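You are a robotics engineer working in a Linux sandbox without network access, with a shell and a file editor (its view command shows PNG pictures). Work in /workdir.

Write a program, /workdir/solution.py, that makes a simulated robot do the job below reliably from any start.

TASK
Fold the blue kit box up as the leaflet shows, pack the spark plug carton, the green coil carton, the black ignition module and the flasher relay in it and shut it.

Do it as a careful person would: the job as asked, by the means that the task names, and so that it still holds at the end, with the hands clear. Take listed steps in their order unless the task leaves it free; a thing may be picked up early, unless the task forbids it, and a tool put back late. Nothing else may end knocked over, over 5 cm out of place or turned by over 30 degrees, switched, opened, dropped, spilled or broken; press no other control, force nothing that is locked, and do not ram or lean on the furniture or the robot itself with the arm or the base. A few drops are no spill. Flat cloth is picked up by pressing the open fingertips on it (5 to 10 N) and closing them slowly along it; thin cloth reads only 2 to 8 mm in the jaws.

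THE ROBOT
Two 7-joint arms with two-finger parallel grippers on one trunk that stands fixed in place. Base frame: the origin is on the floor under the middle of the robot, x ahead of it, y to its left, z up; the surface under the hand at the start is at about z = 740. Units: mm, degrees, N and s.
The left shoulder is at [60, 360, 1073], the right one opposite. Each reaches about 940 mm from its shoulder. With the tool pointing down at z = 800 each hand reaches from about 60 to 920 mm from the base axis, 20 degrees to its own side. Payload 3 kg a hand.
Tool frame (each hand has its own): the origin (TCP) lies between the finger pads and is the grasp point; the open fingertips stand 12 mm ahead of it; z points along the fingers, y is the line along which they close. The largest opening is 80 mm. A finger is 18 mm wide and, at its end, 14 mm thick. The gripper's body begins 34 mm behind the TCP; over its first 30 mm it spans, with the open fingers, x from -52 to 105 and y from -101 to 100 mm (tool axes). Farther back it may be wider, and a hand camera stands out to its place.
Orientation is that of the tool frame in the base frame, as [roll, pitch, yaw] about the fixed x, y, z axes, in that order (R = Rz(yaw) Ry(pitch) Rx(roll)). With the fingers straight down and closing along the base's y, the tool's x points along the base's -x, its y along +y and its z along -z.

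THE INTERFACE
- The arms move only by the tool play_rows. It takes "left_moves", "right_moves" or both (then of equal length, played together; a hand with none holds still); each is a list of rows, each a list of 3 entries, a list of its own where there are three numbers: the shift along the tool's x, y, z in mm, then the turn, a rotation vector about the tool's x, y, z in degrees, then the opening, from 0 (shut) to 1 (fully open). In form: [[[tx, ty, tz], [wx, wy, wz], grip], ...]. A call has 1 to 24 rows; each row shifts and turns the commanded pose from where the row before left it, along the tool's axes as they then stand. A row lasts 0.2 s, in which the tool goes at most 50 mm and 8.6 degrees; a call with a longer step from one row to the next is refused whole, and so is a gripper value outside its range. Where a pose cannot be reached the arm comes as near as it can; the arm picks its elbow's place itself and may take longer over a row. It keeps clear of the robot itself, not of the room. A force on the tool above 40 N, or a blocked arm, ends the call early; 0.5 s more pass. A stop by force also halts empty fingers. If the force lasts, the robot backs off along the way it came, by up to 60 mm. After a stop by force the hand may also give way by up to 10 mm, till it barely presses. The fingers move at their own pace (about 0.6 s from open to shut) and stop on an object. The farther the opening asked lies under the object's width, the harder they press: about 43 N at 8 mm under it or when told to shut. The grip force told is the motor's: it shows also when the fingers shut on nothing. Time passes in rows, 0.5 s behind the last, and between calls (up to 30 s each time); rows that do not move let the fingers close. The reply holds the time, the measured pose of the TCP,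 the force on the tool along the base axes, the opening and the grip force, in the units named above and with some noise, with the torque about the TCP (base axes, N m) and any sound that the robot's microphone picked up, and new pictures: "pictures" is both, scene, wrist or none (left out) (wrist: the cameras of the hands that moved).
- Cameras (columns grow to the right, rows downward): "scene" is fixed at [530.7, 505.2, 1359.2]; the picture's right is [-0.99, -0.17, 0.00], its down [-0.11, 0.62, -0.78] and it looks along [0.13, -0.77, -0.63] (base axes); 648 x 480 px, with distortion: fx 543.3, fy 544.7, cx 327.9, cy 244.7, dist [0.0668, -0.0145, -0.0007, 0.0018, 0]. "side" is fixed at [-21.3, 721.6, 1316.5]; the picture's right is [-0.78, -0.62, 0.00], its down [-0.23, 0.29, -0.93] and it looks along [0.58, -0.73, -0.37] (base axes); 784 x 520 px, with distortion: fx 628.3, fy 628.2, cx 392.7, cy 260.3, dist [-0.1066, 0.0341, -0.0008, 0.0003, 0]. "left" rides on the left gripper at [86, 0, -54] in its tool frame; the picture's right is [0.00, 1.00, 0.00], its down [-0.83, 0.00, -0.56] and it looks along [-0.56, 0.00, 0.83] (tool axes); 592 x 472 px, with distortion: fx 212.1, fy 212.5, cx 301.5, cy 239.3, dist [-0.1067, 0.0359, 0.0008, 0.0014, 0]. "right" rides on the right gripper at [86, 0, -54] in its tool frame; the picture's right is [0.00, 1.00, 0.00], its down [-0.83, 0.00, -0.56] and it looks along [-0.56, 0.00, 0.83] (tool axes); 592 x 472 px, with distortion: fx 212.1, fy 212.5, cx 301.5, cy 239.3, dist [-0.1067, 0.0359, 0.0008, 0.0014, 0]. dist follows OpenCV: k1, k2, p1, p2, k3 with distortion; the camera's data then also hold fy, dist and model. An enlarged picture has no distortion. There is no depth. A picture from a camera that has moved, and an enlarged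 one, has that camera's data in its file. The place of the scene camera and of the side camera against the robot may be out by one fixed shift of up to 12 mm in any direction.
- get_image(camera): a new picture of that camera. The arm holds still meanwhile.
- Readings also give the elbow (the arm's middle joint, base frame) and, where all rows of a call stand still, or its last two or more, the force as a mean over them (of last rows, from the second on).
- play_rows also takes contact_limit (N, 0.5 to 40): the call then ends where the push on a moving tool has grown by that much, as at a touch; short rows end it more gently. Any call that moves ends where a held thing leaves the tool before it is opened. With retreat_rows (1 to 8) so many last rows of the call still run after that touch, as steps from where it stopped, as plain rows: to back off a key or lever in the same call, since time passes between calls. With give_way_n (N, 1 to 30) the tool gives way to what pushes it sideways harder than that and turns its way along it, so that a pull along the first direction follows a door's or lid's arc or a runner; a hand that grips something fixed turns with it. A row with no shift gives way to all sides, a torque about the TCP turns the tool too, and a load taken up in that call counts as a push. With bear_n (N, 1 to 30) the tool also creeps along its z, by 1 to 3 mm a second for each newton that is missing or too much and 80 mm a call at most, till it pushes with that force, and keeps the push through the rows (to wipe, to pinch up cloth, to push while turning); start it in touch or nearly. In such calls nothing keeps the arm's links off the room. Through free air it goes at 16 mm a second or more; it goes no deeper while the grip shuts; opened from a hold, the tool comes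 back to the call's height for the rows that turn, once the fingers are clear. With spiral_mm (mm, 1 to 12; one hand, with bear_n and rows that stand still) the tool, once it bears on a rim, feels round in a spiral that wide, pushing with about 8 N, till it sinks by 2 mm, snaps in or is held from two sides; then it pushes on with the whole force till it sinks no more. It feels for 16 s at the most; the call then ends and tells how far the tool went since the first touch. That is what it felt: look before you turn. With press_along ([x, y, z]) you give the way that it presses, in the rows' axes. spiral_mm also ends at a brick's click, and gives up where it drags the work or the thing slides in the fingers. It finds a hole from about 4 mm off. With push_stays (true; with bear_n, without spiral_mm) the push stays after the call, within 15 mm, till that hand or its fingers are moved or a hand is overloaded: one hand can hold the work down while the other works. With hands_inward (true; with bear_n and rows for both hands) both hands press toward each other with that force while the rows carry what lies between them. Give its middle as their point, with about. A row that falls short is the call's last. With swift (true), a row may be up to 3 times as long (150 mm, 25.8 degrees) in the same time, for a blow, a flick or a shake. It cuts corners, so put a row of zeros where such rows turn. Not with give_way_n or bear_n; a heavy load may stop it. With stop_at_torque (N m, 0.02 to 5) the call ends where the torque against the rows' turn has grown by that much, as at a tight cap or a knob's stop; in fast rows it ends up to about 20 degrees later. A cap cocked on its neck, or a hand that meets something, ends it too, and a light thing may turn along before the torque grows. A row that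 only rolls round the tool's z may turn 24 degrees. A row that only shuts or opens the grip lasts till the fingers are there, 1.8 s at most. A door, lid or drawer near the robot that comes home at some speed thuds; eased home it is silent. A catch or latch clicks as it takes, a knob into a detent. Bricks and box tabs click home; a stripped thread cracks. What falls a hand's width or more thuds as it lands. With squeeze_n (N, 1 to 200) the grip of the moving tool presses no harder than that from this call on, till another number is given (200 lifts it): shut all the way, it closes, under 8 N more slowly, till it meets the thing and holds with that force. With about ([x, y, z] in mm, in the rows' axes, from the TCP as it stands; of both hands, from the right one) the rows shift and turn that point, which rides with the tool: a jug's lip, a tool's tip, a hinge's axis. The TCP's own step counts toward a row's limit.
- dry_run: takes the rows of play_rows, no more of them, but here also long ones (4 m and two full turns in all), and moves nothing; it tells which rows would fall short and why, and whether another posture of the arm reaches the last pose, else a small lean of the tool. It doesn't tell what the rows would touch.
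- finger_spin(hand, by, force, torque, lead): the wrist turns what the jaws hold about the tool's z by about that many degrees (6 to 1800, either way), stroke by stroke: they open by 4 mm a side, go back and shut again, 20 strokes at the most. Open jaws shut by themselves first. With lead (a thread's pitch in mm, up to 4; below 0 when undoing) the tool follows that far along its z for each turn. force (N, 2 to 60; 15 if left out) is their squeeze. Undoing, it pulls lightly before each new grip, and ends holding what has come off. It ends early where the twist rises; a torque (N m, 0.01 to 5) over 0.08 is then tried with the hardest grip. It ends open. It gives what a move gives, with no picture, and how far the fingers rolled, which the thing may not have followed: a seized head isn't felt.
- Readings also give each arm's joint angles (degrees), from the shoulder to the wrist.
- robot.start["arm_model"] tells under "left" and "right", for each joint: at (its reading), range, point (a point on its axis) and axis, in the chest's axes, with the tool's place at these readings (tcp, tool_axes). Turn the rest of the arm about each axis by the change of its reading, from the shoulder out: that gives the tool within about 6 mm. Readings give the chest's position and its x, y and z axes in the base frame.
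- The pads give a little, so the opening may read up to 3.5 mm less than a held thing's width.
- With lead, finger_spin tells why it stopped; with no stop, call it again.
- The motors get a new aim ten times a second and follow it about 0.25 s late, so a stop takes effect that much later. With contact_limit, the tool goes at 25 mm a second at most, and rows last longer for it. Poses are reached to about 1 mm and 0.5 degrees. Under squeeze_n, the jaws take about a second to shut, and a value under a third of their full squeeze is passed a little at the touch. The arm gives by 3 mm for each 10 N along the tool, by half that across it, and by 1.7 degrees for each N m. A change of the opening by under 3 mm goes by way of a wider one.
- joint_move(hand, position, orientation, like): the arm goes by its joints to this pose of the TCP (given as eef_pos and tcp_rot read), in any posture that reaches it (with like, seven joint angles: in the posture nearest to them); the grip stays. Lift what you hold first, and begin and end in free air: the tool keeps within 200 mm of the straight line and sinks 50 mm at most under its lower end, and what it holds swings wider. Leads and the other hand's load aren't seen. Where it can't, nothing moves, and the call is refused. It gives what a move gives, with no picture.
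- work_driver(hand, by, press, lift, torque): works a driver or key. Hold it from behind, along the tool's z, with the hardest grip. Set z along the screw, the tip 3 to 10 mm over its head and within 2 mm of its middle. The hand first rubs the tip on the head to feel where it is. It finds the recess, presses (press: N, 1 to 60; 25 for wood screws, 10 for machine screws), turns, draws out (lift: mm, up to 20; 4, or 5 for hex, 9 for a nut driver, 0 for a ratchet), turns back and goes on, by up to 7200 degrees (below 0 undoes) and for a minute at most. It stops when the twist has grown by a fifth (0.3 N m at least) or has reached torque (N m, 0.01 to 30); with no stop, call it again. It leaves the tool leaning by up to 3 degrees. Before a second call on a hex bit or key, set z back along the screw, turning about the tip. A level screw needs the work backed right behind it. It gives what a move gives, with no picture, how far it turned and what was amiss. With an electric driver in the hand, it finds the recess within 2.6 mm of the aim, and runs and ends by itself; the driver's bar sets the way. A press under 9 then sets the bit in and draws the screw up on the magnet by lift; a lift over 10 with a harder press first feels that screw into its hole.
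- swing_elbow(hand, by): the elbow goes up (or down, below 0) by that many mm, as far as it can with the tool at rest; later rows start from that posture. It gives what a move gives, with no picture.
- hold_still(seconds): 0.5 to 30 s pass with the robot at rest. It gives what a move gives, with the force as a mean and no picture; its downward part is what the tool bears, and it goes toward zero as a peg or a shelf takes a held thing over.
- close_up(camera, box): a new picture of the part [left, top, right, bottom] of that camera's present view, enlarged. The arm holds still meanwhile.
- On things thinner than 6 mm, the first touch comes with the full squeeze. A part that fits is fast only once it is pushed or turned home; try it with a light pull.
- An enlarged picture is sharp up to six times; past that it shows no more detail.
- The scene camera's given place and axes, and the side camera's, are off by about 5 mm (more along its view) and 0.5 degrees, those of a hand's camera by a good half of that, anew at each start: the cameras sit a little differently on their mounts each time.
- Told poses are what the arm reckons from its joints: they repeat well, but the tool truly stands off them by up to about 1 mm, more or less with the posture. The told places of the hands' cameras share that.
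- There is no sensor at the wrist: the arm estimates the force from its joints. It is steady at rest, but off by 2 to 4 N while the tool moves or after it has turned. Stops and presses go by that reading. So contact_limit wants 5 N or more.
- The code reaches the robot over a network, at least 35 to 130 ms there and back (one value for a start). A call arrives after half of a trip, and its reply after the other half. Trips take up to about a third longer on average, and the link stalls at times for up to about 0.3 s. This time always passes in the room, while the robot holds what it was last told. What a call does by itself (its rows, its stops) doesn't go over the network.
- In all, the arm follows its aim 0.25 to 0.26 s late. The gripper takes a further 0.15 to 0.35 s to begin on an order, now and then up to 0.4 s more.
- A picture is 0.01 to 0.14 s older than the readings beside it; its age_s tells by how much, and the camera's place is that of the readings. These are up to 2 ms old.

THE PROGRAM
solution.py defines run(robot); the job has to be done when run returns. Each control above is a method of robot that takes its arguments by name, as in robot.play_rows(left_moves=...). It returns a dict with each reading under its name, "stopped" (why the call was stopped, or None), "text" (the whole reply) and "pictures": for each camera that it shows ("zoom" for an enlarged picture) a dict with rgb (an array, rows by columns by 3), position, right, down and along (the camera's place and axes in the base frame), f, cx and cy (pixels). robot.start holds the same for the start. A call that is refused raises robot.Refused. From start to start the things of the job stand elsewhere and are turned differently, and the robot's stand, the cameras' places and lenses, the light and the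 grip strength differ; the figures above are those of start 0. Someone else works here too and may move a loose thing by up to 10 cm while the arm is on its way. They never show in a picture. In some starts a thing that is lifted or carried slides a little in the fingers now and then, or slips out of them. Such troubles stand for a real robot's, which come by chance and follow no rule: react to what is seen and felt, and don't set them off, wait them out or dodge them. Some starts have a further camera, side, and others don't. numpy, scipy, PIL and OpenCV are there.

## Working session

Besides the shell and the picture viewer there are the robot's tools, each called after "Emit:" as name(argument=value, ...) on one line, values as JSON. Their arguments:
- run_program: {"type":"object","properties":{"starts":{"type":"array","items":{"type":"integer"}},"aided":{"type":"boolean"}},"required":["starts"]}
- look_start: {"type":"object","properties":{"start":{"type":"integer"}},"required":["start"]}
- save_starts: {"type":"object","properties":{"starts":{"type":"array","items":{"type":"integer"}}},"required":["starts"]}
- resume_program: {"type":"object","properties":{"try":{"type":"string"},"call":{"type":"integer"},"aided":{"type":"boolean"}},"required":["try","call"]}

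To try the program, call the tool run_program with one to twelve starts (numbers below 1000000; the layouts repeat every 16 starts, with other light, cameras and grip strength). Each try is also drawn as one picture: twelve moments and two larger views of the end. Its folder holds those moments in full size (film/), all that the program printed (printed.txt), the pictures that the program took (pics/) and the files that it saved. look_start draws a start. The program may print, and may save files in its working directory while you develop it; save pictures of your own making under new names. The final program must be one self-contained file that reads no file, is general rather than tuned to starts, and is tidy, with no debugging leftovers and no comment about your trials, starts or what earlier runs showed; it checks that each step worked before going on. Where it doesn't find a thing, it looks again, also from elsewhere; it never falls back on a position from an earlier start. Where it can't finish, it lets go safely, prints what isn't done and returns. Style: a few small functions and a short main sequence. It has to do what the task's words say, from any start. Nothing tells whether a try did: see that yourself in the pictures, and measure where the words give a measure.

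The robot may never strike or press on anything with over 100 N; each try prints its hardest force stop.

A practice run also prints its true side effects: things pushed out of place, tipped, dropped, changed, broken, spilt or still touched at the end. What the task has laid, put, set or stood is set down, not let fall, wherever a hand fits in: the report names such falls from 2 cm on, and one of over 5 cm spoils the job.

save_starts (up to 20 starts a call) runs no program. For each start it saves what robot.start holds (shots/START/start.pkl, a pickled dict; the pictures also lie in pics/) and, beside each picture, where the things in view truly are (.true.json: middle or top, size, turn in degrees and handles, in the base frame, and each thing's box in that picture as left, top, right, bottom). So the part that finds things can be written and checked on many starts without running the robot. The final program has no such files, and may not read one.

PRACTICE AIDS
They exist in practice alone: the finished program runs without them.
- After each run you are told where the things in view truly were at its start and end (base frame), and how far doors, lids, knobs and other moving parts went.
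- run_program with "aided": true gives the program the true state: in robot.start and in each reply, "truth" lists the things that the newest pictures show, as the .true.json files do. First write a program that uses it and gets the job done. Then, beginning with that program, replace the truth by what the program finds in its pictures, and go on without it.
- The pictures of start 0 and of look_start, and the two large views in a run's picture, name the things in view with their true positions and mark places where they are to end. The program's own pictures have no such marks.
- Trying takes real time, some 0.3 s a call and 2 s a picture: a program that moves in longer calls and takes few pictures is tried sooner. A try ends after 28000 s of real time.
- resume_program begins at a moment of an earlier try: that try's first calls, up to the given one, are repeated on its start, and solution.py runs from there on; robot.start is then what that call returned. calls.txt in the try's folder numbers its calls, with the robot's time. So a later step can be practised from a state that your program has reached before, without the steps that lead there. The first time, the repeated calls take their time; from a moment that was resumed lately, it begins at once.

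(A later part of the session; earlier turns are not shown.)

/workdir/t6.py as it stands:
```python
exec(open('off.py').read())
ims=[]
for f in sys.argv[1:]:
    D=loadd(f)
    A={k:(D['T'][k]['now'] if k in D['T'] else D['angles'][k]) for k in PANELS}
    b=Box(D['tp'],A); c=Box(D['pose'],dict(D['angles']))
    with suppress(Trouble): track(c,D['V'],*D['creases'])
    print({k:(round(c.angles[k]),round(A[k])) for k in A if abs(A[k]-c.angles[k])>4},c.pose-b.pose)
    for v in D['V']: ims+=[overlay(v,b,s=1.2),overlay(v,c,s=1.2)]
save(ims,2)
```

Emit:
run_program(starts=[3,4,6,7,10,12,14,15], aided=true)

```text
start 3: the program ran to its end; ended at 816 s after 518 calls; force stops 0; side effects: none; picture: runs/084_start3/film.png
truly, at the start (base frame, mm): blue kit box middle [689.0, -125.0, 741.0], turned 161.0 degrees; spark plug carton middle [728.0, -516.0, 752.0], turned -90.0 degrees; blue kit box inside top [688.0, -126.0, 742.0], turned 161.0 degrees; green coil carton middle [733.0, -618.0, 762.0], turned 147.0 degrees; black ignition module middle [548.0, 129.0, 751.0], turned 132.0 degrees; flasher relay middle [689.0, 127.0, 760.0], turned -75.0 degrees; blue kit box right lid wing middle [525.0, -281.0, 741.0], turned to 0.0 degrees (shut 90.0, open 0.0); blue kit box right front ear middle [617.0, 8.0, 741.0], turned to -0.0 degrees (shut 90.0, open 0.0); blue kit box lid flap middle [592.0, -399.0, 741.0], turned to 0.0 degrees (shut 90.0, open 0.0); blue kit box lid middle [623.0, -312.0, 741.0], turned to 0.0 degrees (shut 90.0, open 0.0); blue kit box right back ear middle [550.0, -182.0, 741.0], turned to 0.0 degrees (shut 90.0, open 0.0); blue kit box inner wall middle [741.0, 23.0, 741.0], turned to -0.0 degrees (shut 90.0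, open 0.0); blue kit box wall top middle [732.0, -4.0, 741.0], turned to -0.0 degrees (shut 90.0, open 0.0); blue kit box front wall middle [722.0, -30.0, 741.0], turned to -0.0 degrees (shut 90.0, open 0.0); blue kit box right side middle [583.0, -88.0, 741.0], turned to -0.0 degrees (shut 90.0, open 0.0); blue kit box back wall middle [655.0, -220.0, 741.0], turned to -0.0 degrees (shut 90.0, open 0.0)
truly, at the end (base frame, mm): blue kit box middle [594.0, -114.0, 741.0], turned 179.0 degrees; spark plug carton middle [727.0, -520.0, 752.0], turned -180.0 degrees; blue kit box inside top [594.0, -116.0, 742.0], turned 179.0 degrees; green coil carton middle [733.0, -618.0, 762.0], turned 147.0 degrees; black ignition module middle [787.0, 150.0, 751.0], turned -180.0 degrees; flasher relay middle [689.0, 127.0, 760.0], turned -75.0 degrees; blue kit box lid middle [591.0, -312.0, 741.0], turned to 0.0 degrees (shut 90.0, open 0.0); blue kit box back wall middle [593.0, -215.0, 741.0], turned to -0.0 degrees (shut 90.0, open 0.0); blue kit box left lid wing middle [694.0, -317.0, 741.0], turned to 0.4 degrees (shut 90.0, open 0.0); blue kit box right lid wing middle [488.0, -314.0, 741.0], turned to 0.5 degrees (shut 90.0, open 0.0); blue kit box right back ear middle [499.0, -212.0, 767.0], turned to -16.5 degrees (shut 90.0, open 0.0); blue kit box lid flap middle [589.0, -405.0, 741.0], turned to 0.1 degrees (shut 90.0, open 0.0); blue kit box left back ear middle [693.0, -214.0, 765.0], turned to -22.1 degrees (shut 90.0, open 0.0); blue kit box left front ear middle [657.0, -49.0, 771.0], turned to 101.4 degrees (shut 90.0, open 0.0); blue kit box right front ear middle [539.0, -40.0, 767.0], turned to 87.9 degrees (shut 90.0, open 0.0); blue kit box front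 wall middle [596.0, -14.0, 741.0], turned to 0.1 degrees (shut 90.0, open 0.0)
truly, parts that move: blue kit box right lid wing turns from 90 (shut) to 0 (open) degrees: 0 at the start, 0 to 0.5 on the way, 0.5 at the end; blue kit box right front ear turns from 90 (shut) to 0 (open) degrees: -0 at the start, -34.9 to 153.9 on the way, 87.9 at the end; blue kit box lid flap turns from 90 (shut) to 0 (open) degrees: 0 at the start, 0 to 0.1 on the way, 0.1 at the end; blue kit box lid turns from 90 (shut) to 0 (open) degrees: 0 at the start, -0.1 to 0.6 on the way, 0 at the end; blue kit box right back ear turns from 90 (shut) to 0 (open) degrees: 0 at the start, -34.8 to 0.1 on the way, -16.5 at the end; blue kit box inner wall turns from 90 (shut) to 0 (open) degrees: -0 at the start, -0 to 0.5 on the way, 0.2 at the end; blue kit box wall top turns from 90 (shut) to 0 (open) degrees: -0 at the start, -0.5 to -0 on the way, -0.3 at the end; blue kit box front wall turns from 90 (shut) to 0 (open) degrees: -0 at the start, -0 to 0.3 on the way, 0.1 at the end

start 4: the program ran to its end; ended at 1435 s after 845 calls; force stops 5, the hardest at 46 N; side effects: none; picture: runs/084_start4/film.png
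truly, at the start (base frame, mm): blue kit box middle [691.0, -102.0, 741.0], turned 164.0 degrees; spark plug carton middle [805.0, -496.0, 752.0], turned -141.0 degrees; blue kit box inside top [691.0, -103.0, 742.0], turned 164.0 degrees; green coil carton middle [646.0, -485.0, 762.0], turned 96.0 degrees; black ignition module middle [762.0, 197.0, 751.0], turned 96.0 degrees; flasher relay middle [600.0, 161.0, 760.0], turned -24.0 degrees; blue kit box inner wall middle [735.0, 49.0, 741.0], turned to -0.0 degrees (shut 90.0, open 0.0); blue kit box right front ear middle [612.0, 26.0, 741.0], turned to -0.0 degrees (shut 90.0, open 0.0); blue kit box wall top middle [727.0, 22.0, 741.0], turned to -0.0 degrees (shut 90.0, open 0.0); blue kit box right lid wing middle [537.0, -267.0, 741.0], turned to 0.0 degrees (shut 90.0, open 0.0); blue kit box front wall middle [719.0, -5.0, 741.0], turned to -0.0 degrees (shut 90.0, open 0.0); blue kit box lid middle [637.0, -292.0, 741.0], turned to 0.0 degrees (shut 90.0, open 0.0); blue kit box lid flap middle [611.0, -381.0, 741.0], turned to 0.0 degrees (shut 90.0, open 0.0); blue kit box right back ear middle [556.0, -167.0, 741.0], turned to 0.0 degrees (shut 90.0, open 0.0); blue kit box back wall middle [664.0, -199.0, 741.0], turned to -0.0 degrees (shut 90.0, open 0.0); blue kit box right side middle [584.0, -71.0, 741.0], turned to -0.0 degrees (shut 90.0, open 0.0)
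truly, at the end (base frame, mm): blue kit box middle [594.0, -92.0, 741.0], turned 179.0 degrees; spark plug carton middle [805.0, -496.0, 752.0], turned -141.0 degrees; blue kit box inside top [594.0, -93.0, 742.0], turned 179.0 degrees; green coil carton middle [650.0, -530.0, 762.0], turned 0.0 degrees; black ignition module middle [762.0, 197.0, 751.0], turned 96.0 degrees; flasher relay middle [607.0, 190.0, 760.0], turned 14.0 degrees; blue kit box wall top middle [595.0, -19.0, 793.0], turned to 93.9 degrees (shut 90.0, open 0.0); blue kit box inner wall middle [595.0, -22.0, 767.0], turned to 85.3 degrees (shut 90.0, open 0.0); blue kit box front wall middle [595.0, -17.0, 767.0], turned to 89.5 degrees (shut 90.0, open 0.0); blue kit box right front ear middle [538.0, -18.0, 767.0], turned to 89.6 degrees (shut 90.0, open 0.0); blue kit box left front ear middle [652.0, -20.0, 767.0], turned to 89.6 degrees (shut 90.0, open 0.0); blue kit box right side middle [508.0, -90.0, 767.0], turned to 89.9 degrees (shut 90.0, open 0.0); blue kit box left side middle [680.0, -93.0, 767.0], turned to 89.5 degrees (shut 90.0, open 0.0); blue kit box right back ear middle [535.0, -164.0, 767.0], turned to 88.8 degrees (shut 90.0, open 0.0); blue kit box left back ear middle [651.0, -165.0, 767.0], turned to 89.0 degrees (shut 90.0, open 0.0); blue kit box back wall middle [593.0, -192.0, 746.0], turned to 10.7 degrees (shut 90.0, open 0.0)
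truly, parts that move: blue kit box inner wall turns from 90 (shut) to 0 (open) degrees: -0 at the start, -0.2 to 105.1 on the way, 85.3 at the end; blue kit box right front ear turns from 90 (shut) to 0 (open) degrees: -0 at the start, -41.1 to 154.4 on the way, 89.6 at the end; blue kit box wall top turns from 90 (shut) to 0 (open) degrees: -0 at the start, -0.5 to 102.4 on the way, 93.9 at the end; blue kit box right lid wing turns from 90 (shut) to 0 (open) degrees: 0 at the start, 0 to 152.5 on the way, 90.9 at the end; blue kit box front wall turns from 90 (shut) to 0 (open) degrees: -0 at the start, -0 to 90.5 on the way, 89.5 at the end; blue kit box lid turns from 90 (shut) to 0 (open) degrees: 0 at the start, -2.5 to 13.4 on the way, 3.3 at the end; blue kit box lid flap turns from 90 (shut) to 0 (open) degrees: 0 at the start, 0 to 85.4 on the way, 46.4 at the end; blue kit box right back ear turns from 90 (shut) to 0 (open) degrees: 0 at the start, -41 to 151.4 on the way, 88.8 at the end

start 6: the program ran to its end; ended at 883 s after 572 calls; force stops 0; side effects: none; picture: runs/084_start6/film.png
truly, at the start (base frame, mm): blue kit box middle [661.0, -204.0, 741.0], turned 157.0 degrees; spark plug carton middle [594.0, -546.0, 753.0], turned -117.0 degrees; blue kit box inside top [660.0, -205.0, 742.0], turned 157.0 degrees; green coil carton middle [710.0, -534.0, 762.0], turned -67.0 degrees; black ignition module middle [608.0, 148.0, 751.0], turned -167.0 degrees; flasher relay middle [760.0, -6.0, 760.0], turned -57.0 degrees; blue kit box lid flap middle [545.0, -471.0, 741.0], turned to -0.0 degrees (shut 90.0, open 0.0); blue kit box right lid wing middle [487.0, -348.0, 741.0], turned to 0.0 degrees (shut 90.0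, open 0.0); blue kit box lid middle [582.0, -385.0, 741.0], turned to -0.0 degrees (shut 90.0, open 0.0); blue kit box right back ear middle [519.0, -251.0, 741.0], turned to 0.0 degrees (shut 90.0, open 0.0); blue kit box left lid wing middle [675.0, -430.0, 741.0], turned to 0.0 degrees (shut 90.0, open 0.0); blue kit box back wall middle [621.0, -296.0, 741.0], turned to 0.0 degrees (shut 90.0, open 0.0); blue kit box right front ear middle [599.0, -67.0, 741.0], turned to -0.0 degrees (shut 90.0, open 0.0); blue kit box right side middle [558.0, -160.0, 741.0], turned to -0.0 degrees (shut 90.0, open 0.0); blue kit box left back ear middle [724.0, -340.0, 741.0], turned to 0.0 degrees (shut 90.0, open 0.0)
truly, at the end (base frame, mm): blue kit box middle [596.0, -114.0, 741.0], turned 179.0 degrees; spark plug carton middle [605.0, -588.0, 752.0], turned 90.0 degrees; blue kit box inside top [596.0, -116.0, 742.0], turned 179.0 degrees; green coil carton middle [710.0, -534.0, 762.0], turned -67.0 degrees; black ignition module middle [666.0, 154.0, 751.0], turned 90.0 degrees; flasher relay middle [751.0, 121.0, 760.0], turned -23.0 degrees; blue kit box lid middle [592.0, -312.0, 741.0], turned to 0.1 degrees (shut 90.0, open 0.0); blue kit box back wall middle [594.0, -215.0, 741.0], turned to -0.1 degrees (shut 90.0, open 0.0); blue kit box right lid wing middle [490.0, -314.0, 741.0], turned to 0.6 degrees (shut 90.0, open 0.0); blue kit box left lid wing middle [695.0, -318.0, 741.0], turned to 0.4 degrees (shut 90.0, open 0.0); blue kit box lid flap middle [591.0, -405.0, 741.0], turned to 0.1 degrees (shut 90.0, open 0.0); blue kit box right back ear middle [494.0, -209.0, 767.0], turned to -29.9 degrees (shut 90.0, open 0.0); blue kit box left back ear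 middle [694.0, -215.0, 765.0], turned to -19.3 degrees (shut 90.0, open 0.0); blue kit box left front ear middle [660.0, -49.0, 772.0], turned to 101.3 degrees (shut 90.0, open 0.0); blue kit box right front ear middle [541.0, -40.0, 767.0], turned to 88.7 degrees (shut 90.0, open 0.0); blue kit box front wall middle [598.0, -14.0, 741.0], turned to 0.1 degrees (shut 90.0, open 0.0)
truly, parts that move: blue kit box lid flap turns from 90 (shut) to 0 (open) degrees: -0 at the start, -0.1 to 0.1 on the way, 0.1 at the end; blue kit box right lid wing turns from 90 (shut) to 0 (open) degrees: 0 at the start, 0 to 0.6 on the way, 0.6 at the end; blue kit box lid turns from 90 (shut) to 0 (open) degrees: -0 at the start, -0.1 to 0.4 on the way, 0.1 at the end; blue kit box right back ear turns from 90 (shut) to 0 (open) degrees: 0 at the start, -56.1 to 0.2 on the way, -29.9 at the end; blue kit box left lid wing turns from 90 (shut) to 0 (open) degrees: 0 at the start, 0 to 0.4 on the way, 0.4 at the end; blue kit box back wall turns from 90 (shut) to 0 (open) degrees: 0 at the start, -0.5 to 0.5 on the way, -0.1 at the end; blue kit box right front ear turns from 90 (shut) to 0 (open) degrees: -0 at the start, -56.1 to 154.4 on the way, 88.7 at the end; blue kit box right side turns from 90 (shut) to 0 (open) degrees: -0 at the start, -0 to 156.5 on the way, 90 at the end

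start 7: the program ran to its end; ended at 1159 s after 711 calls; force stops 0; side effects: none; picture: runs/084_start7/film.png
truly, at the start (base frame, mm): blue kit box middle [664.0, -145.0, 741.0], turned 165.0 degrees; spark plug carton middle [729.0, -547.0, 752.0], turned 150.0 degrees; blue kit box inside top [664.0, -146.0, 742.0], turned 165.0 degrees; green coil carton middle [612.0, -489.0, 762.0], turned -21.0 degrees; black ignition module middle [635.0, 234.0, 751.0], turned -114.0 degrees; flasher relay middle [537.0, 203.0, 760.0], turned -53.0 degrees; blue kit box right front ear middle [582.0, -19.0, 741.0], turned to -0.0 degrees (shut 90.0, open 0.0); blue kit box right side middle [556.0, -117.0, 741.0], turned to -0.0 degrees (shut 90.0, open 0.0); blue kit box right lid wing middle [514.0, -314.0, 741.0], turned to 0.0 degrees (shut 90.0, open 0.0); blue kit box inner wall middle [704.0, 7.0, 741.0], turned to -0.0 degrees (shut 90.0, open 0.0); blue kit box wall top middle [697.0, -20.0, 741.0], turned to -0.0 degrees (shut 90.0, open 0.0); blue kit box front wall middle [690.0, -48.0, 741.0], turned to -0.0 degrees (shut 90.0, open 0.0); blue kit box lid flap middle [590.0, -426.0, 741.0], turned to 0.0 degrees (shut 90.0, open 0.0); blue kit box lid middle [614.0, -336.0, 741.0], turned to 0.0 degrees (shut 90.0, open 0.0); blue kit box right back ear middle [531.0, -213.0, 741.0], turned to 0.0 degrees (shut 90.0, open 0.0); blue kit box back wall middle [639.0, -242.0, 741.0], turned to -0.0 degrees (shut 90.0, open 0.0)
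truly, at the end (base frame, mm): blue kit box middle [596.0, -116.0, 741.0], turned 179.0 degrees; spark plug carton middle [587.0, -162.0, 754.0], turned 179.0 degrees; blue kit box inside top [596.0, -118.0, 742.0], turned 179.0 degrees; green coil carton middle [648.0, -114.0, 764.0], turned 178.0 degrees; black ignition module middle [594.0, -102.0, 753.0], turned -91.0 degrees; flasher relay middle [541.0, -98.0, 762.0], turned -28.0 degrees; blue kit box wall top middle [598.0, -44.0, 793.0], turned to 92.1 degrees (shut 90.0, open 0.0); blue kit box back wall middle [594.0, -192.0, 767.0], turned to 87.6 degrees (shut 90.0, open 0.0); blue kit box right back ear middle [536.0, -187.0, 767.0], turned to 89.5 degrees (shut 90.0, open 0.0); blue kit box left back ear middle [653.0, -190.0, 767.0], turned to 89.5 degrees (shut 90.0, open 0.0); blue kit box front wall middle [598.0, -42.0, 767.0], turned to 89.5 degrees (shut 90.0, open 0.0); blue kit box lid flap middle [598.0, -50.0, 773.0], turned to 88.3 degrees (shut 90.0, open 0.0); blue kit box right front ear middle [541.0, -43.0, 767.0], turned to 89.6 degrees (shut 90.0, open 0.0); blue kit box inner wall middle [598.0, -47.0, 767.0], turned to 87.1 degrees (shut 90.0, open 0.0); blue kit box left front ear middle [655.0, -45.0, 767.0], turned to 89.6 degrees (shut 90.0, open 0.0); blue kit box lid middle [596.0, -122.0, 794.0], turned to 91.4 degrees (shut 90.0, open 0.0)
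truly, parts that move: blue kit box right front ear turns from 90 (shut) to 0 (open) degrees: -0 at the start, -36.8 to 154.2 on the way, 89.6 at the end; blue kit box right side turns from 90 (shut) to 0 (open) degrees: -0 at the start, -0 to 151.9 on the way, 89.5 at the end; blue kit box right lid wing turns from 90 (shut) to 0 (open) degrees: 0 at the start, 0 to 152.7 on the way, 90.5 at the end; blue kit box inner wall turns from 90 (shut) to 0 (open) degrees: -0 at the start, -0 to 106.9 on the way, 87.1 at the end; blue kit box wall top turns from 90 (shut) to 0 (open) degrees: -0 at the start, -0.4 to 102.2 on the way, 92.1 at the end; blue kit box front wall turns from 90 (shut) to 0 (open) degrees: -0 at the start, -0 to 90.5 on the way, 89.5 at the end; blue kit box lid flap turns from 90 (shut) to 0 (open) degrees: 0 at the start, 0 to 104.2 on the way, 88.3 at the end; blue kit box lid turns from 90 (shut) to 0 (open) degrees: 0 at the start, -0.1 to 91.4 on the way, 91.4 at the end

start 10: the program ran to its end; ended at 1357 s after 884 calls; force stops 0; side effects: none; picture: runs/084_start10/film.png
truly, at the start (base frame, mm): blue kit box middle [715.0, -181.0, 741.0], turned -179.0 degrees; spark plug carton middle [637.0, -544.0, 752.0], turned -169.0 degrees; blue kit box inside top [715.0, -182.0, 742.0], turned -179.0 degrees; green coil carton middle [742.0, -517.0, 764.0], turned -105.0 degrees; black ignition module middle [884.0, 132.0, 751.0], turned 145.0 degrees; flasher relay middle [770.0, 39.0, 760.0], turned -83.0 degrees; blue kit box right lid wing middle [616.0, -384.0, 741.0], turned to 0.0 degrees (shut 90.0, open 0.0); blue kit box right back ear middle [605.0, -283.0, 741.0], turned to 0.0 degrees (shut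 90.0, open 0.0); blue kit box lid middle [719.0, -379.0, 741.0], turned to -0.0 degrees (shut 90.0, open 0.0); blue kit box right side middle [603.0, -183.0, 741.0], turned to -0.0 degrees (shut 90.0, open 0.0); blue kit box lid flap middle [720.0, -472.0, 741.0], turned to -0.0 degrees (shut 90.0, open 0.0); blue kit box back wall middle [717.0, -282.0, 741.0], turned to -0.0 degrees (shut 90.0, open 0.0); folded blue t-shirt middle [647.0, 451.0, 769.0], turned -89.0 degrees; folded blue t-shirt middle [655.0, 442.0, 749.0], turned -91.0 degrees; blue kit box left lid wing middle [821.0, -380.0, 741.0], turned to 0.0 degrees (shut 90.0, open 0.0); blue kit box right front ear middle [601.0, -82.0, 741.0], turned to -0.0 degrees (shut 90.0, open 0.0)
truly, at the end (base frame, mm): blue kit box middle [595.0, -114.0, 741.0], turned 180.0 degrees; spark plug carton middle [587.0, -159.0, 754.0], turned 180.0 degrees; blue kit box inside top [595.0, -115.0, 742.0], turned 180.0 degrees; green coil carton middle [646.0, -110.0, 764.0], turned -90.0 degrees; black ignition module middle [592.0, -95.0, 753.0], turned -90.0 degrees; flasher relay middle [541.0, -96.0, 762.0], turned -11.0 degrees; blue kit box wall top middle [595.0, -42.0, 793.0], turned to 90.3 degrees (shut 90.0, open 0.0); blue kit box back wall middle [594.0, -190.0, 767.0], turned to 87.7 degrees (shut 90.0, open 0.0); blue kit box right back ear middle [536.0, -186.0, 767.0], turned to 89.5 degrees (shut 90.0, open 0.0); blue kit box front wall middle [595.0, -39.0, 767.0], turned to 89.5 degrees (shut 90.0, open 0.0); blue kit box lid flap middle [595.0, -48.0, 772.0], turned to 87.9 degrees (shut 90.0, open 0.0); blue kit box left back ear middle [653.0, -187.0, 767.0], turned to 89.5 degrees (shut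 90.0, open 0.0); blue kit box inner wall middle [595.0, -45.0, 767.0], turned to 88.9 degrees (shut 90.0, open 0.0); blue kit box right front ear middle [538.0, -42.0, 767.0], turned to 89.6 degrees (shut 90.0, open 0.0); blue kit box left front ear middle [652.0, -42.0, 767.0], turned to 89.6 degrees (shut 90.0, open 0.0); folded blue t-shirt middle [647.0, 451.0, 769.0], turned -89.0 degrees
truly, parts that move: blue kit box right lid wing turns from 90 (shut) to 0 (open) degrees: 0 at the start, -0.7 to 153.6 on the way, 91 at the end; blue kit box right back ear turns from 90 (shut) to 0 (open) degrees: 0 at the start, -40.2 to 150.8 on the way, 89.5 at the end; blue kit box lid turns from 90 (shut) to 0 (open) degrees: -0 at the start, -0.5 to 91.8 on the way, 91.8 at the end; blue kit box right side turns from 90 (shut) to 0 (open) degrees: -0 at the start, -0.1 to 152.6 on the way, 89.6 at the end; blue kit box lid flap turns from 90 (shut) to 0 (open) degrees: -0 at the start, -0 to 102.7 on the way, 87.9 at the end; blue kit box back wall turns from 90 (shut) to 0 (open) degrees: -0 at the start, -0.7 to 90.5 on the way, 87.7 at the end; blue kit box left lid wing turns from 90 (shut) to 0 (open) degrees: 0 at the start, 0 to 153.4 on the way, 91 at the end; blue kit box right front ear turns from 90 (shut) to 0 (open) degrees: -0 at the start, -40.3 to 154.3 on the way, 89.6 at the end

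start 12: the program ran to its end; ended at 1633 s after 1033 calls; force stops 2, the hardest at 40 N; side effects: none; picture: runs/084_start12/film.png
truly, at the start (base frame, mm): blue kit box middle [693.0, -53.0, 741.0], turned -177.0 degrees; spark plug carton middle [773.0, -409.0, 752.0], turned 55.0 degrees; blue kit box inside top [693.0, -54.0, 742.0], turned -177.0 degrees; green coil carton middle [681.0, -592.0, 762.0], turned -145.0 degrees; black ignition module middle [713.0, 221.0, 751.0], turned -13.0 degrees; flasher relay middle [553.0, 165.0, 760.0], turned 101.0 degrees; blue kit box inner wall middle [685.0, 104.0, 741.0], turned to -0.0 degrees (shut 90.0, open 0.0); blue kit box wall top middle [686.0, 76.0, 741.0], turned to -0.0 degrees (shut 90.0, open 0.0); blue kit box front wall middle [688.0, 48.0, 741.0], turned to -0.0 degrees (shut 90.0, open 0.0); blue kit box right front ear middle [576.0, 43.0, 741.0], turned to -0.0 degrees (shut 90.0, open 0.0); blue kit box left front ear middle [799.0, 54.0, 741.0], turned to -0.0 degrees (shut 90.0, open 0.0); blue kit box right lid wing middle [600.0, -259.0, 741.0], turned to 0.0 degrees (shut 90.0, open 0.0); blue kit box right side middle [581.0, -58.0, 741.0], turned to -0.0 degrees (shut 90.0, open 0.0); blue kit box right back ear middle [586.0, -158.0, 741.0], turned to 0.0 degrees (shut 90.0, open 0.0); blue kit box left side middle [805.0, -47.0, 741.0], turned to -0.0 degrees (shut 90.0, open 0.0); blue kit box lid middle [702.0, -250.0, 741.0], turned to 0.0 degrees (shut 90.0, open 0.0)
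truly, at the end (base frame, mm): blue kit box middle [601.0, 81.0, 741.0], turned -180.0 degrees; spark plug carton middle [588.0, 47.0, 754.0], turned -9.0 degrees; blue kit box inside top [601.0, 80.0, 742.0], turned -180.0 degrees; green coil carton middle [657.0, 67.0, 764.0], turned -112.0 degrees; black ignition module middle [596.0, 92.0, 753.0], turned -86.0 degrees; flasher relay middle [549.0, 90.0, 762.0], turned 167.0 degrees; blue kit box wall top middle [601.0, 153.0, 793.0], turned to 92.1 degrees (shut 90.0, open 0.0); blue kit box front wall middle [601.0, 156.0, 767.0], turned to 89.5 degrees (shut 90.0, open 0.0); blue kit box inner wall middle [601.0, 151.0, 767.0], turned to 87.1 degrees (shut 90.0, open 0.0); blue kit box right front ear middle [544.0, 153.0, 767.0], turned to 89.6 degrees (shut 90.0, open 0.0); blue kit box left front ear middle [658.0, 154.0, 767.0], turned to 89.6 degrees (shut 90.0, open 0.0); blue kit box right side middle [515.0, 80.0, 767.0], turned to 89.7 degrees (shut 90.0, open 0.0); blue kit box lid flap middle [603.0, -59.0, 913.0], turned to 40.5 degrees (shut 90.0, open 0.0); blue kit box left side middle [688.0, 82.0, 767.0], turned to 89.4 degrees (shut 90.0, open 0.0); blue kit box right lid wing middle [520.0, -38.0, 832.0], turned to 91.7 degrees (shut 90.0, open 0.0); blue kit box right back ear middle [544.0, 9.0, 767.0], turned to 91.5 degrees (shut 90.0, open 0.0)
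truly, parts that move: blue kit box inner wall turns from 90 (shut) to 0 (open) degrees: -0 at the start, -0.3 to 107.8 on the way, 87.1 at the end; blue kit box wall top turns from 90 (shut) to 0 (open) degrees: -0 at the start, -0.4 to 102.6 on the way, 92.1 at the end; blue kit box front wall turns from 90 (shut) to 0 (open) degrees: -0 at the start, -0 to 90.5 on the way, 89.5 at the end; blue kit box right front ear turns from 90 (shut) to 0 (open) degrees: -0 at the start, -35.7 to 154.4 on the way, 89.6 at the end; blue kit box left front ear turns from 90 (shut) to 0 (open) degrees: -0 at the start, -39.9 to 153.7 on the way, 89.6 at the end; blue kit box right lid wing turns from 90 (shut) to 0 (open) degrees: 0 at the start, 0 to 153.4 on the way, 91.7 at the end; blue kit box right side turns from 90 (shut) to 0 (open) degrees: -0 at the start, -0.1 to 151.7 on the way, 89.7 at the end; blue kit box right back ear turns from 90 (shut) to 0 (open) degrees: 0 at the start, -35.6 to 153.5 on the way, 91.5 at the end

start 14: the program ran to its end; ended at 581 s after 309 calls; force stops 2, the hardest at 40 N; side effects: none; picture: runs/084_start14/film.png
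truly, at the start (base frame, mm): blue kit box middle [697.0, -172.0, 741.0], turned -169.0 degrees; spark plug carton middle [553.0, -625.0, 752.0], turned 82.0 degrees; blue kit box inside top [697.0, -173.0, 742.0], turned -169.0 degrees; green coil carton middle [656.0, -557.0, 762.0], turned 24.0 degrees; black ignition module middle [686.0, 118.0, 751.0], turned -149.0 degrees; flasher relay middle [606.0, 99.0, 760.0], turned -37.0 degrees; blue kit box right front ear middle [567.0, -94.0, 741.0], turned to -0.0 degrees (shut 90.0, open 0.0); blue kit box inner wall middle [666.0, -18.0, 741.0], turned to -0.0 degrees (shut 90.0, open 0.0); blue kit box right back ear middle [606.0, -291.0, 741.0], turned to 0.0 degrees (shut 90.0, open 0.0); blue kit box right lid wing middle [635.0, -389.0, 741.0], turned to 0.0 degrees (shut 90.0, open 0.0); blue kit box wall top middle [672.0, -45.0, 741.0], turned to -0.0 degrees (shut 90.0, open 0.0); blue kit box front wall middle [677.0, -73.0, 741.0], turned to -0.0 degrees (shut 90.0, open 0.0); blue kit box right side middle [587.0, -193.0, 741.0], turned to -0.0 degrees (shut 90.0, open 0.0); blue kit box lid middle [735.0, -366.0, 741.0], turned to 0.0 degrees (shut 90.0, open 0.0); blue kit box back wall middle [716.0, -270.0, 741.0], turned to -0.0 degrees (shut 90.0, open 0.0); blue kit box lid flap middle [753.0, -457.0, 741.0], turned to 0.0 degrees (shut 90.0, open 0.0)
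truly, at the end (base frame, mm): blue kit box middle [595.0, -121.0, 741.0], turned -168.0 degrees; spark plug carton middle [553.0, -625.0, 752.0], turned 82.0 degrees; blue kit box inside top [596.0, -122.0, 742.0], turned -168.0 degrees; green coil carton middle [656.0, -557.0, 762.0], turned 24.0 degrees; black ignition module middle [686.0, 118.0, 751.0], turned -149.0 degrees; flasher relay middle [782.0, 151.0, 760.0], turned -11.0 degrees; blue kit box front wall middle [574.0, -23.0, 741.0], turned to 0.0 degrees (shut 90.0, open 0.0); blue kit box wall top middle [569.0, 5.0, 741.0], turned to -0.2 degrees (shut 90.0, open 0.0); blue kit box inner wall middle [563.0, 33.0, 741.0], turned to 0.2 degrees (shut 90.0, open 0.0); blue kit box right front ear middle [478.0, -47.0, 768.0], turned to -32.0 degrees (shut 90.0, open 0.0); blue kit box left front ear middle [684.0, 1.0, 741.0], turned to 0.2 degrees (shut 90.0, open 0.0); blue kit box right side middle [513.0, -139.0, 767.0], turned to 93.9 degrees (shut 90.0, open 0.0); blue kit box left side middle [705.0, -98.0, 741.0], turned to 0.1 degrees (shut 90.0, open 0.0); blue kit box back wall middle [616.0, -220.0, 741.0], turned to -0.0 degrees (shut 90.0, open 0.0); blue kit box right back ear middle [519.0, -235.0, 768.0], turned to -32.0 degrees (shut 90.0, open 0.0); blue kit box lid middle [637.0, -314.0, 741.0], turned to 0.0 degrees (shut 90.0, open 0.0)
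truly, parts that move: blue kit box right front ear turns from 90 (shut) to 0 (open) degrees: -0 at the start, -58.3 to -0 on the way, -32 at the end; blue kit box inner wall turns from 90 (shut) to 0 (open) degrees: -0 at the start, -0 to 0.6 on the way, 0.2 at the end; blue kit box right back ear turns from 90 (shut) to 0 (open) degrees: 0 at the start, -58.3 to 0.2 on the way, -32 at the end; blue kit box right lid wing turns from 90 (shut) to 0 (open) degrees: 0 at the start, 0 to 0.1 on the way, 0.1 at the end; blue kit box wall top turns from 90 (shut) to 0 (open) degrees: -0 at the start, -0.5 to -0 on the way, -0.2 at the end; blue kit box front wall turns from 90 (shut) to 0 (open) degrees: -0 at the start, -0.1 to 0.1 on the way, 0 at the end; blue kit box right side turns from 90 (shut) to 0 (open) degrees: -0 at the start, -1.1 to 157.1 on the way, 93.9 at the end; blue kit box lid turns from 90 (shut) to 0 (open) degrees: 0 at the start, -0.1 to 0 on the way, 0 at the end

start 15: the program ran to its end; ended at 1244 s after 768 calls; force stops 1, the hardest at 40 N; side effects: none; picture: runs/084_start15/film.png
truly, at the start (base frame, mm): blue kit box middle [672.0, -60.0, 741.0], turned 172.0 degrees; spark plug carton middle [647.0, -560.0, 752.0], turned 175.0 degrees; blue kit box inside top [672.0, -61.0, 742.0], turned 172.0 degrees; green coil carton middle [631.0, -442.0, 762.0], turned 40.0 degrees; black ignition module middle [586.0, 175.0, 751.0], turned -83.0 degrees; flasher relay middle [683.0, 185.0, 760.0], turned -2.0 degrees; blue kit box right front ear middle [575.0, 55.0, 741.0], turned to -0.0 degrees (shut 90.0, open 0.0); blue kit box right lid wing middle [543.0, -246.0, 741.0], turned to 0.0 degrees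 (shut 90.0, open 0.0); blue kit box inner wall middle [693.0, 95.0, 741.0], turned to -0.0 degrees (shut 90.0, open 0.0); blue kit box wall top middle [689.0, 68.0, 741.0], turned to -0.0 degrees (shut 90.0, open 0.0); blue kit box front wall middle [685.0, 40.0, 741.0], turned to -0.0 degrees (shut 90.0, open 0.0); blue kit box right side middle [561.0, -45.0, 741.0], turned to -0.0 degrees (shut 90.0, open 0.0); blue kit box lid flap middle [633.0, -348.0, 741.0], turned to 0.0 degrees (shut 90.0, open 0.0); blue kit box lid middle [646.0, -256.0, 741.0], turned to 0.0 degrees (shut 90.0, open 0.0); blue kit box right back ear middle [548.0, -145.0, 741.0], turned to 0.0 degrees (shut 90.0, open 0.0); blue kit box back wall middle [659.0, -160.0, 741.0], turned to -0.0 degrees (shut 90.0, open 0.0)
truly, at the end (base frame, mm): blue kit box middle [598.0, -108.0, 741.0], turned 179.0 degrees; spark plug carton middle [589.0, -151.0, 754.0], turned 179.0 degrees; blue kit box inside top [598.0, -109.0, 742.0], turned 179.0 degrees; green coil carton middle [649.0, -103.0, 764.0], turned -1.0 degrees; black ignition module middle [596.0, -89.0, 753.0], turned -90.0 degrees; flasher relay middle [545.0, -89.0, 762.0], turned 31.0 degrees; blue kit box wall top middle [598.0, -36.0, 793.0], turned to 89.0 degrees (shut 90.0, open 0.0); blue kit box front wall middle [598.0, -33.0, 767.0], turned to 89.5 degrees (shut 90.0, open 0.0); blue kit box back wall middle [597.0, -184.0, 767.0], turned to 87.7 degrees (shut 90.0, open 0.0); blue kit box lid flap middle [598.0, -42.0, 772.0], turned to 87.9 degrees (shut 90.0, open 0.0); blue kit box inner wall middle [598.0, -39.0, 767.0], turned to 90.2 degrees (shut 90.0, open 0.0); blue kit box right front ear middle [541.0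, -35.0, 767.0], turned to 89.6 degrees (shut 90.0, open 0.0); blue kit box right back ear middle [538.0, -180.0, 767.0], turned to 89.5 degrees (shut 90.0, open 0.0); blue kit box left front ear middle [655.0, -36.0, 767.0], turned to 89.6 degrees (shut 90.0, open 0.0); blue kit box left back ear middle [656.0, -181.0, 767.0], turned to 89.5 degrees (shut 90.0, open 0.0); blue kit box lid middle [598.0, -114.0, 794.0], turned to 91.8 degrees (shut 90.0, open 0.0)
truly, parts that move: blue kit box right front ear turns from 90 (shut) to 0 (open) degrees: -0 at the start, -40.1 to 154.4 on the way, 89.6 at the end; blue kit box right lid wing turns from 90 (shut) to 0 (open) degrees: 0 at the start, -0.1 to 153.7 on the way, 91.3 at the end; blue kit box inner wall turns from 90 (shut) to 0 (open) degrees: -0 at the start, -0 to 108.4 on the way, 90.2 at the end; blue kit box wall top turns from 90 (shut) to 0 (open) degrees: -0 at the start, -0.5 to 102.7 on the way, 89 at the end; blue kit box front wall turns from 90 (shut) to 0 (open) degrees: -0 at the start, -0 to 90.5 on the way, 89.5 at the end; blue kit box right side turns from 90 (shut) to 0 (open) degrees: -0 at the start, -0 to 152.6 on the way, 89.2 at the end; blue kit box lid flap turns from 90 (shut) to 0 (open) degrees: 0 at the start, 0 to 106.7 on the way, 87.9 at the end; blue kit box lid turns from 90 (shut) to 0 (open) degrees: 0 at the start, -0.8 to 91.8 on the way, 91.8 at the end
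```

```bash
cd /workdir && ./ls_
```

```text
== 084_start10 0:#0 1:#129 2:#201 3:#258 4:#329 5:#406 6:#448 7:#529 8:#560 9:#817 END #868 t=1337 real 1092 clicks 2 picks 10
  TROUBLE #55  left hand): the held thing left the tool[slide_blank, clear_table, relocate, g]
  TROUBLE #273 cannot make out the ignition module [survey]
  TROUBLE #633  left hand): the held thing left the tool[pack, relocate, g, put]
  TROUBLE #766  right hand): the held thing left the tool[pack, relocate, g, put]
BW=87 lid=93/92 flap=50/88 NWG=94/91 FWG=92 
== 084_start12 0:#0 1:#77 2:#151 3:#229 4:#286 5:#437 6:#479 7:#545 8:#614 9:#789 END #1014 t=1609 real 1379 clicks 2 picks 8
  TROUBLE #317  left hand):  40 N [fold_front, prise, move, play]
  TROUBLE #374  right hand):  40 N [fold_front, seat_tabs, grip, move]
  TROUBLE #576 the back wall is not creased [fold_back_wall]
  TROUBLE #838 the box does not look as expected [shut_lid, look, track, track]
  TROUBLE #898 the lid has sprung open [shut_lid]
  TROUBLE #955 the lid has sprung open [shut_lid]
BW=98 lid=83 flap=56/40 NWG=96/92 FWG=92 
== 084_start14 0:#0 1:#72 2:#145 clicks 0 picks 1
  TROUBLE #181 the near side does not stand [fold_sides, fold_side, fold_until]
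  TROUBLE #222 the near side does not stand [fold_sides, fold_side, fold_until]
  TROUBLE #265 the near side does not stand [fold_sides, fold_side, fold_until]
  TROUBLE #306 the near side does not stand [fold_sides, fold_side, fold_until]

== 084_start15 0:#0 1:#106 2:#180 3:#249 4:#307 5:#424 6:#466 7:#531 8:#561 9:#703 END #752 t=1222 real 1087 clicks 2 picks 6
  TROUBLE #357  right hand):  40 N [fold_front, seat_tabs, grip, move]
BW=87 lid=93/92 flap=48/88 NWG=94/91 FWG=92 
== 084_start3 0:#0 1:#93 2:#165 3:#230 clicks 0 picks 2
  TROUBLE #307 the far front ear does not stand [fold_front_ears, fold_until]
  TROUBLE #377 the far front ear does not stand [fold_front_ears, fold_until]
  TROUBLE #446 the far front ear does not stand [fold_front_ears, fold_until]
  TROUBLE #515 the far front ear does not stand [fold_front_ears, fold_until]

== 084_start4 0:#0 1:#77 2:#149 3:#215 4:#274 5:#352 6:#590 7:#655 clicks 2 picks 2
    CLOSE #388 -31 knob/hand door 229
  TROUBLE #388  right hand):  40 N [fold_back_ears, fold_until, push_ear, travel]
    CLOSE #389 -29 knob/hand door 213
    CLOSE #390 4 knob/hand door 193
    CLOSE #456 -32 knob/hand door 286
  TROUBLE #456  right hand):  40 N  hand on the other arm); the comm [fold_back_ears, fold_until, push_ear, travel]
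    CLOSE #457 -29 knob/hand door 271
    CLOSE #458 3 knob/hand door 255
    CLOSE #520 -33 knob/hand door 239
  TROUBLE #520 out of reach [fold_back_ears, fold_until, push_ear, travel]
    CLOSE #521 -32 knob/hand door 223
    CLOSE #522 3 knob/hand door 207
  TROUBLE #684 the back wall is not creased [fold_back_wall]
  TROUBLE #747 the back wall is not creased [fold_back_wall]
  TROUBLE #785 the back wall is not creased [fold_back_wall]
  TROUBLE #842 the back wall is not creased [fold_back_wall]
BW=8/11 flap=44 NWG=94 FWG=92 
== 084_start6 0:#0 1:#131 2:#203 3:#279 clicks 0 picks 3
  TROUBLE #360 the far front ear does not stand [fold_front_ears, fold_until]
  TROUBLE #429 the far front ear does not stand [fold_front_ears, fold_until]
  TROUBLE #499 the far front ear does not stand [fold_front_ears, fold_until]
  TROUBLE #569 the far front ear does not stand [fold_front_ears, fold_until]

== 084_start7 0:#0 1:#79 2:#152 3:#218 4:#275 5:#354 6:#396 7:#461 8:#491 9:#643 END #694 t=1136 real 1025 clicks 2 picks 6
  TROUBLE #522  right hand): the held thing left the tool[pack, relocate, g, put]
BW=87 lid=92/91 flap=49/88 NWG=93/90 FWG=92 
```

```bash
cd /workdir && f(){ cut -c1-${4:-190} runs/084_start$1/log.txt | grep -vE 'drift| parts |CLOSE #[0-9]+ 1[0-9]' | awk "/STEP $2/,0" | head -$3 | sed -E 's/ +/ /g; s/\[ /[/g'; }; f 3 2 16; f 6 2 16;  f 14 2 9
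```

```text
STEP 2 fold_sides #165 t=190 real 148
 #168 t=192 box lr [632.2 -117. 160.5] err [1.2 1. -0.5] 
 #176 t=205 box r [632.3 -118.9 159.5] err [0.3 -0.9 -0.5] 
 #187 t=244 box r [635.4 -120.2 160.1] err [-0.6 -0.2 -0.9] NS=92/90 NFE=-15/-17 NBE=-16/-17
 #194 t=253 box lr [635.6 -117.7 161.2] err [0.6 1.3 0.2] NS=92 NFE=-15/-17 NBE=-16
 #210 t=278 box lr [592.1 -113.1 180.4] err [0.1 -1.1 0.4] NS=92 NFE=-15/-17 NBE=-16/-17
 #219 t=292 box r [591.7 -112.9 178.9] err [-0.3 -0.9 -1.1] NS=92/90 NFE=-15/-17 NBE=-16/-17
 #230 t=330 box r [591. -113.6 178.1] err [0. -0.6 -0.9] NS=92/90 NFE=-15/-17 NBE=-16/-17 FS=91/92 FFE=-21/-23 FBE=-25/-23
STEP 3 fold_front_ears #230 t=330 real 284
 #239 t=341 box lr [591.5 -114.5 179.6] err [1.5 -1.5 0.6] NS=92 NFE=-15/-17 NBE=-16/-17 FS=91 FFE=-21 FBE=-25/-23
 #253 t=361 box l [591.1 -113.9 179.4] err [0.1 -0.9 0.4] NS=92 NFE=-17 NBE=-16/-17 FS=91 FFE=-21/-23 FBE=-25/-23
 #268 t=398 box l [591.5 -113.3 179.1] err [0.5 -0.3 0.1] NS=92 NFE=87/88 NBE=-16/-17 FS=91 FFE=-21 FBE=-25/-23
 #271 t=400 box l [591.7 -113.7 179.2] err [-0.3 -0.7 0.2] NS=92 NFE=87/88 NBE=-16/-17 FS=91 FFE=-24 FBE=-25/-23
 #290 t=441 box l [592.2 -112.2 179.1] err [0.2 1.8 0.1] NS=92 NFE=87/88 NBE=-16/-17 FS=91 FFE=42/88 FBE=-25/-23
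 #307 t=474 box l [592.7 -113. 179.1] err [0.7 1. 0.1] NS=92 NFE=87/88 NBE=-16/-17 FS=91 FFE=49/100 FBE=-25/-23
 TROUBLE #307 the far front ear does not stand [('fold_front_ears', 994), ('fold_until', 971)]
STEP 2 fold_sides #203 t=233 real 182
 #206 t=235 box lr [618.5 -117.7 155.5] err [0.5 2.3 -0.5] 
 #215 t=248 box r [619.6 -120.7 154.8] err [0.6 -0.7 -1.2] 
 #226 t=288 box r [621.8 -121.8 155.4] err [-0.2 0.2 -0.6] NS=18/20
 #234 t=320 box r [622.5 -121.8 155.4] err [0.5 0.2 -0.6] NS=94/93 NFE=-29/-30 NBE=-30/-30
 #241 t=328 box lr [621.1 -118.9 156.2] err [0.1 2.1 0.2] NS=94 NFE=-29/-30 NBE=-30
 #258 t=352 box lr [593. -113.1 180.3] err [-0. -1.1 0.3] NS=94 NFE=-29/-30 NBE=-30/-30
 #268 t=367 box r [593.8 -113.2 179.1] err [-0.2 -0.2 -0.9] NS=94/90 NFE=-29/-30 NBE=-30/-30
 #279 t=404 box r [593.4 -114.2 178.5] err [1.4 -0.2 -0.5] NS=94/90 NFE=-29/-30 NBE=-30/-30 FS=92/91 FFE=-14/-21 FBE=-21/-21
STEP 3 fold_front_ears #279 t=404 real 342
 #289 t=416 box lr [591.9 -114.2 179.8] err [-0.1 -1.2 0.8] NS=94 NFE=-29/-30 NBE=-30/-30 FS=92 FFE=-14 FBE=-21/-21
 #303 t=437 box l [592.6 -114.1 179. ] err [0.6 -1.1 0. ] NS=94 NFE=-32 NBE=-30/-30 FS=92 FFE=-14/-21 FBE=-21/-21
 #320 t=474 box l [593. -114.4 179. ] err [0. -0.4 -0. ] NS=94 NFE=87/89 NBE=-30/-30 FS=92 FFE=-14 FBE=-21/-21
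 #323 t=477 box l [593.1 -114.4 179. ] err [0.1 -0.4 -0. ] NS=94 NFE=87/89 NBE=-30/-30 FS=92 FFE=-21 FBE=-21/-21
 #343 t=517 box l [593.9 -113.3 178.7] err [-0.1 0.7 -0.3] NS=94 NFE=87/89 NBE=-30/-30 FS=92 FFE=40/89 FBE=-21/-21
 #360 t=550 box l [593.9 -114. 178.8] err [-0.1 -0. -0.2] NS=94 NFE=87/89 NBE=-30/-30 FS=92 FFE=47/100 FBE=-21/-21
STEP 2 fold_sides #145 t=173 real 138
 #148 t=175 box lr [586.9 -117.7 191.2] err [-3.1 0.3 0.2] 
 #159 t=190 box r [590.2 -118.3 191.2] err [-0.8 0.7 0.2] 
 #170 t=229 box r [592.8 -118.3 191.9] err [-0.2 0.7 0.9] NS=-18/90 NFE=0/-17 NBE=16/-17
 #172 t=235 None [] r [463.6 -197.2 760.1] F[4.9 0.1 13.4] w0.0
 #181 t=266 box r [592.5 -118.9 191.8] err [-0.5 0.1 0.8] NS=-19/94 NFE=-2/-31 NBE=25/-31
 TROUBLE #181 the near side does not stand [('fold_sides', 985), ('fold_side', 980), ('fold_until', 971)]
 #191 t=280 box lr [592.2 -118.6 190.9] err [0.2 -0.6 -0.1] NS=-19 NBE=25/-31
 #200 t=294 box r [591.6 -118.6 191.9] err [-0.4 0.4 0.9] NS=-22/94 NFE=-2/-31 NBE=25/-31
```

```bash
cd /workdir && sed -i 's/s=1.2/s=1/g' t6.py && python3 t6.py runs/084_start3/d0290_box.pkl runs/084_start14/d0170_box.pkl
```

```text
{'far front ear': (42, 88)} [0.23 1.85 0.13]
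{'near side': (-18, 90), 'near front ear': (0, -17), 'near back ear': (16, -17)} [-0.16  0.65  0.94]
```

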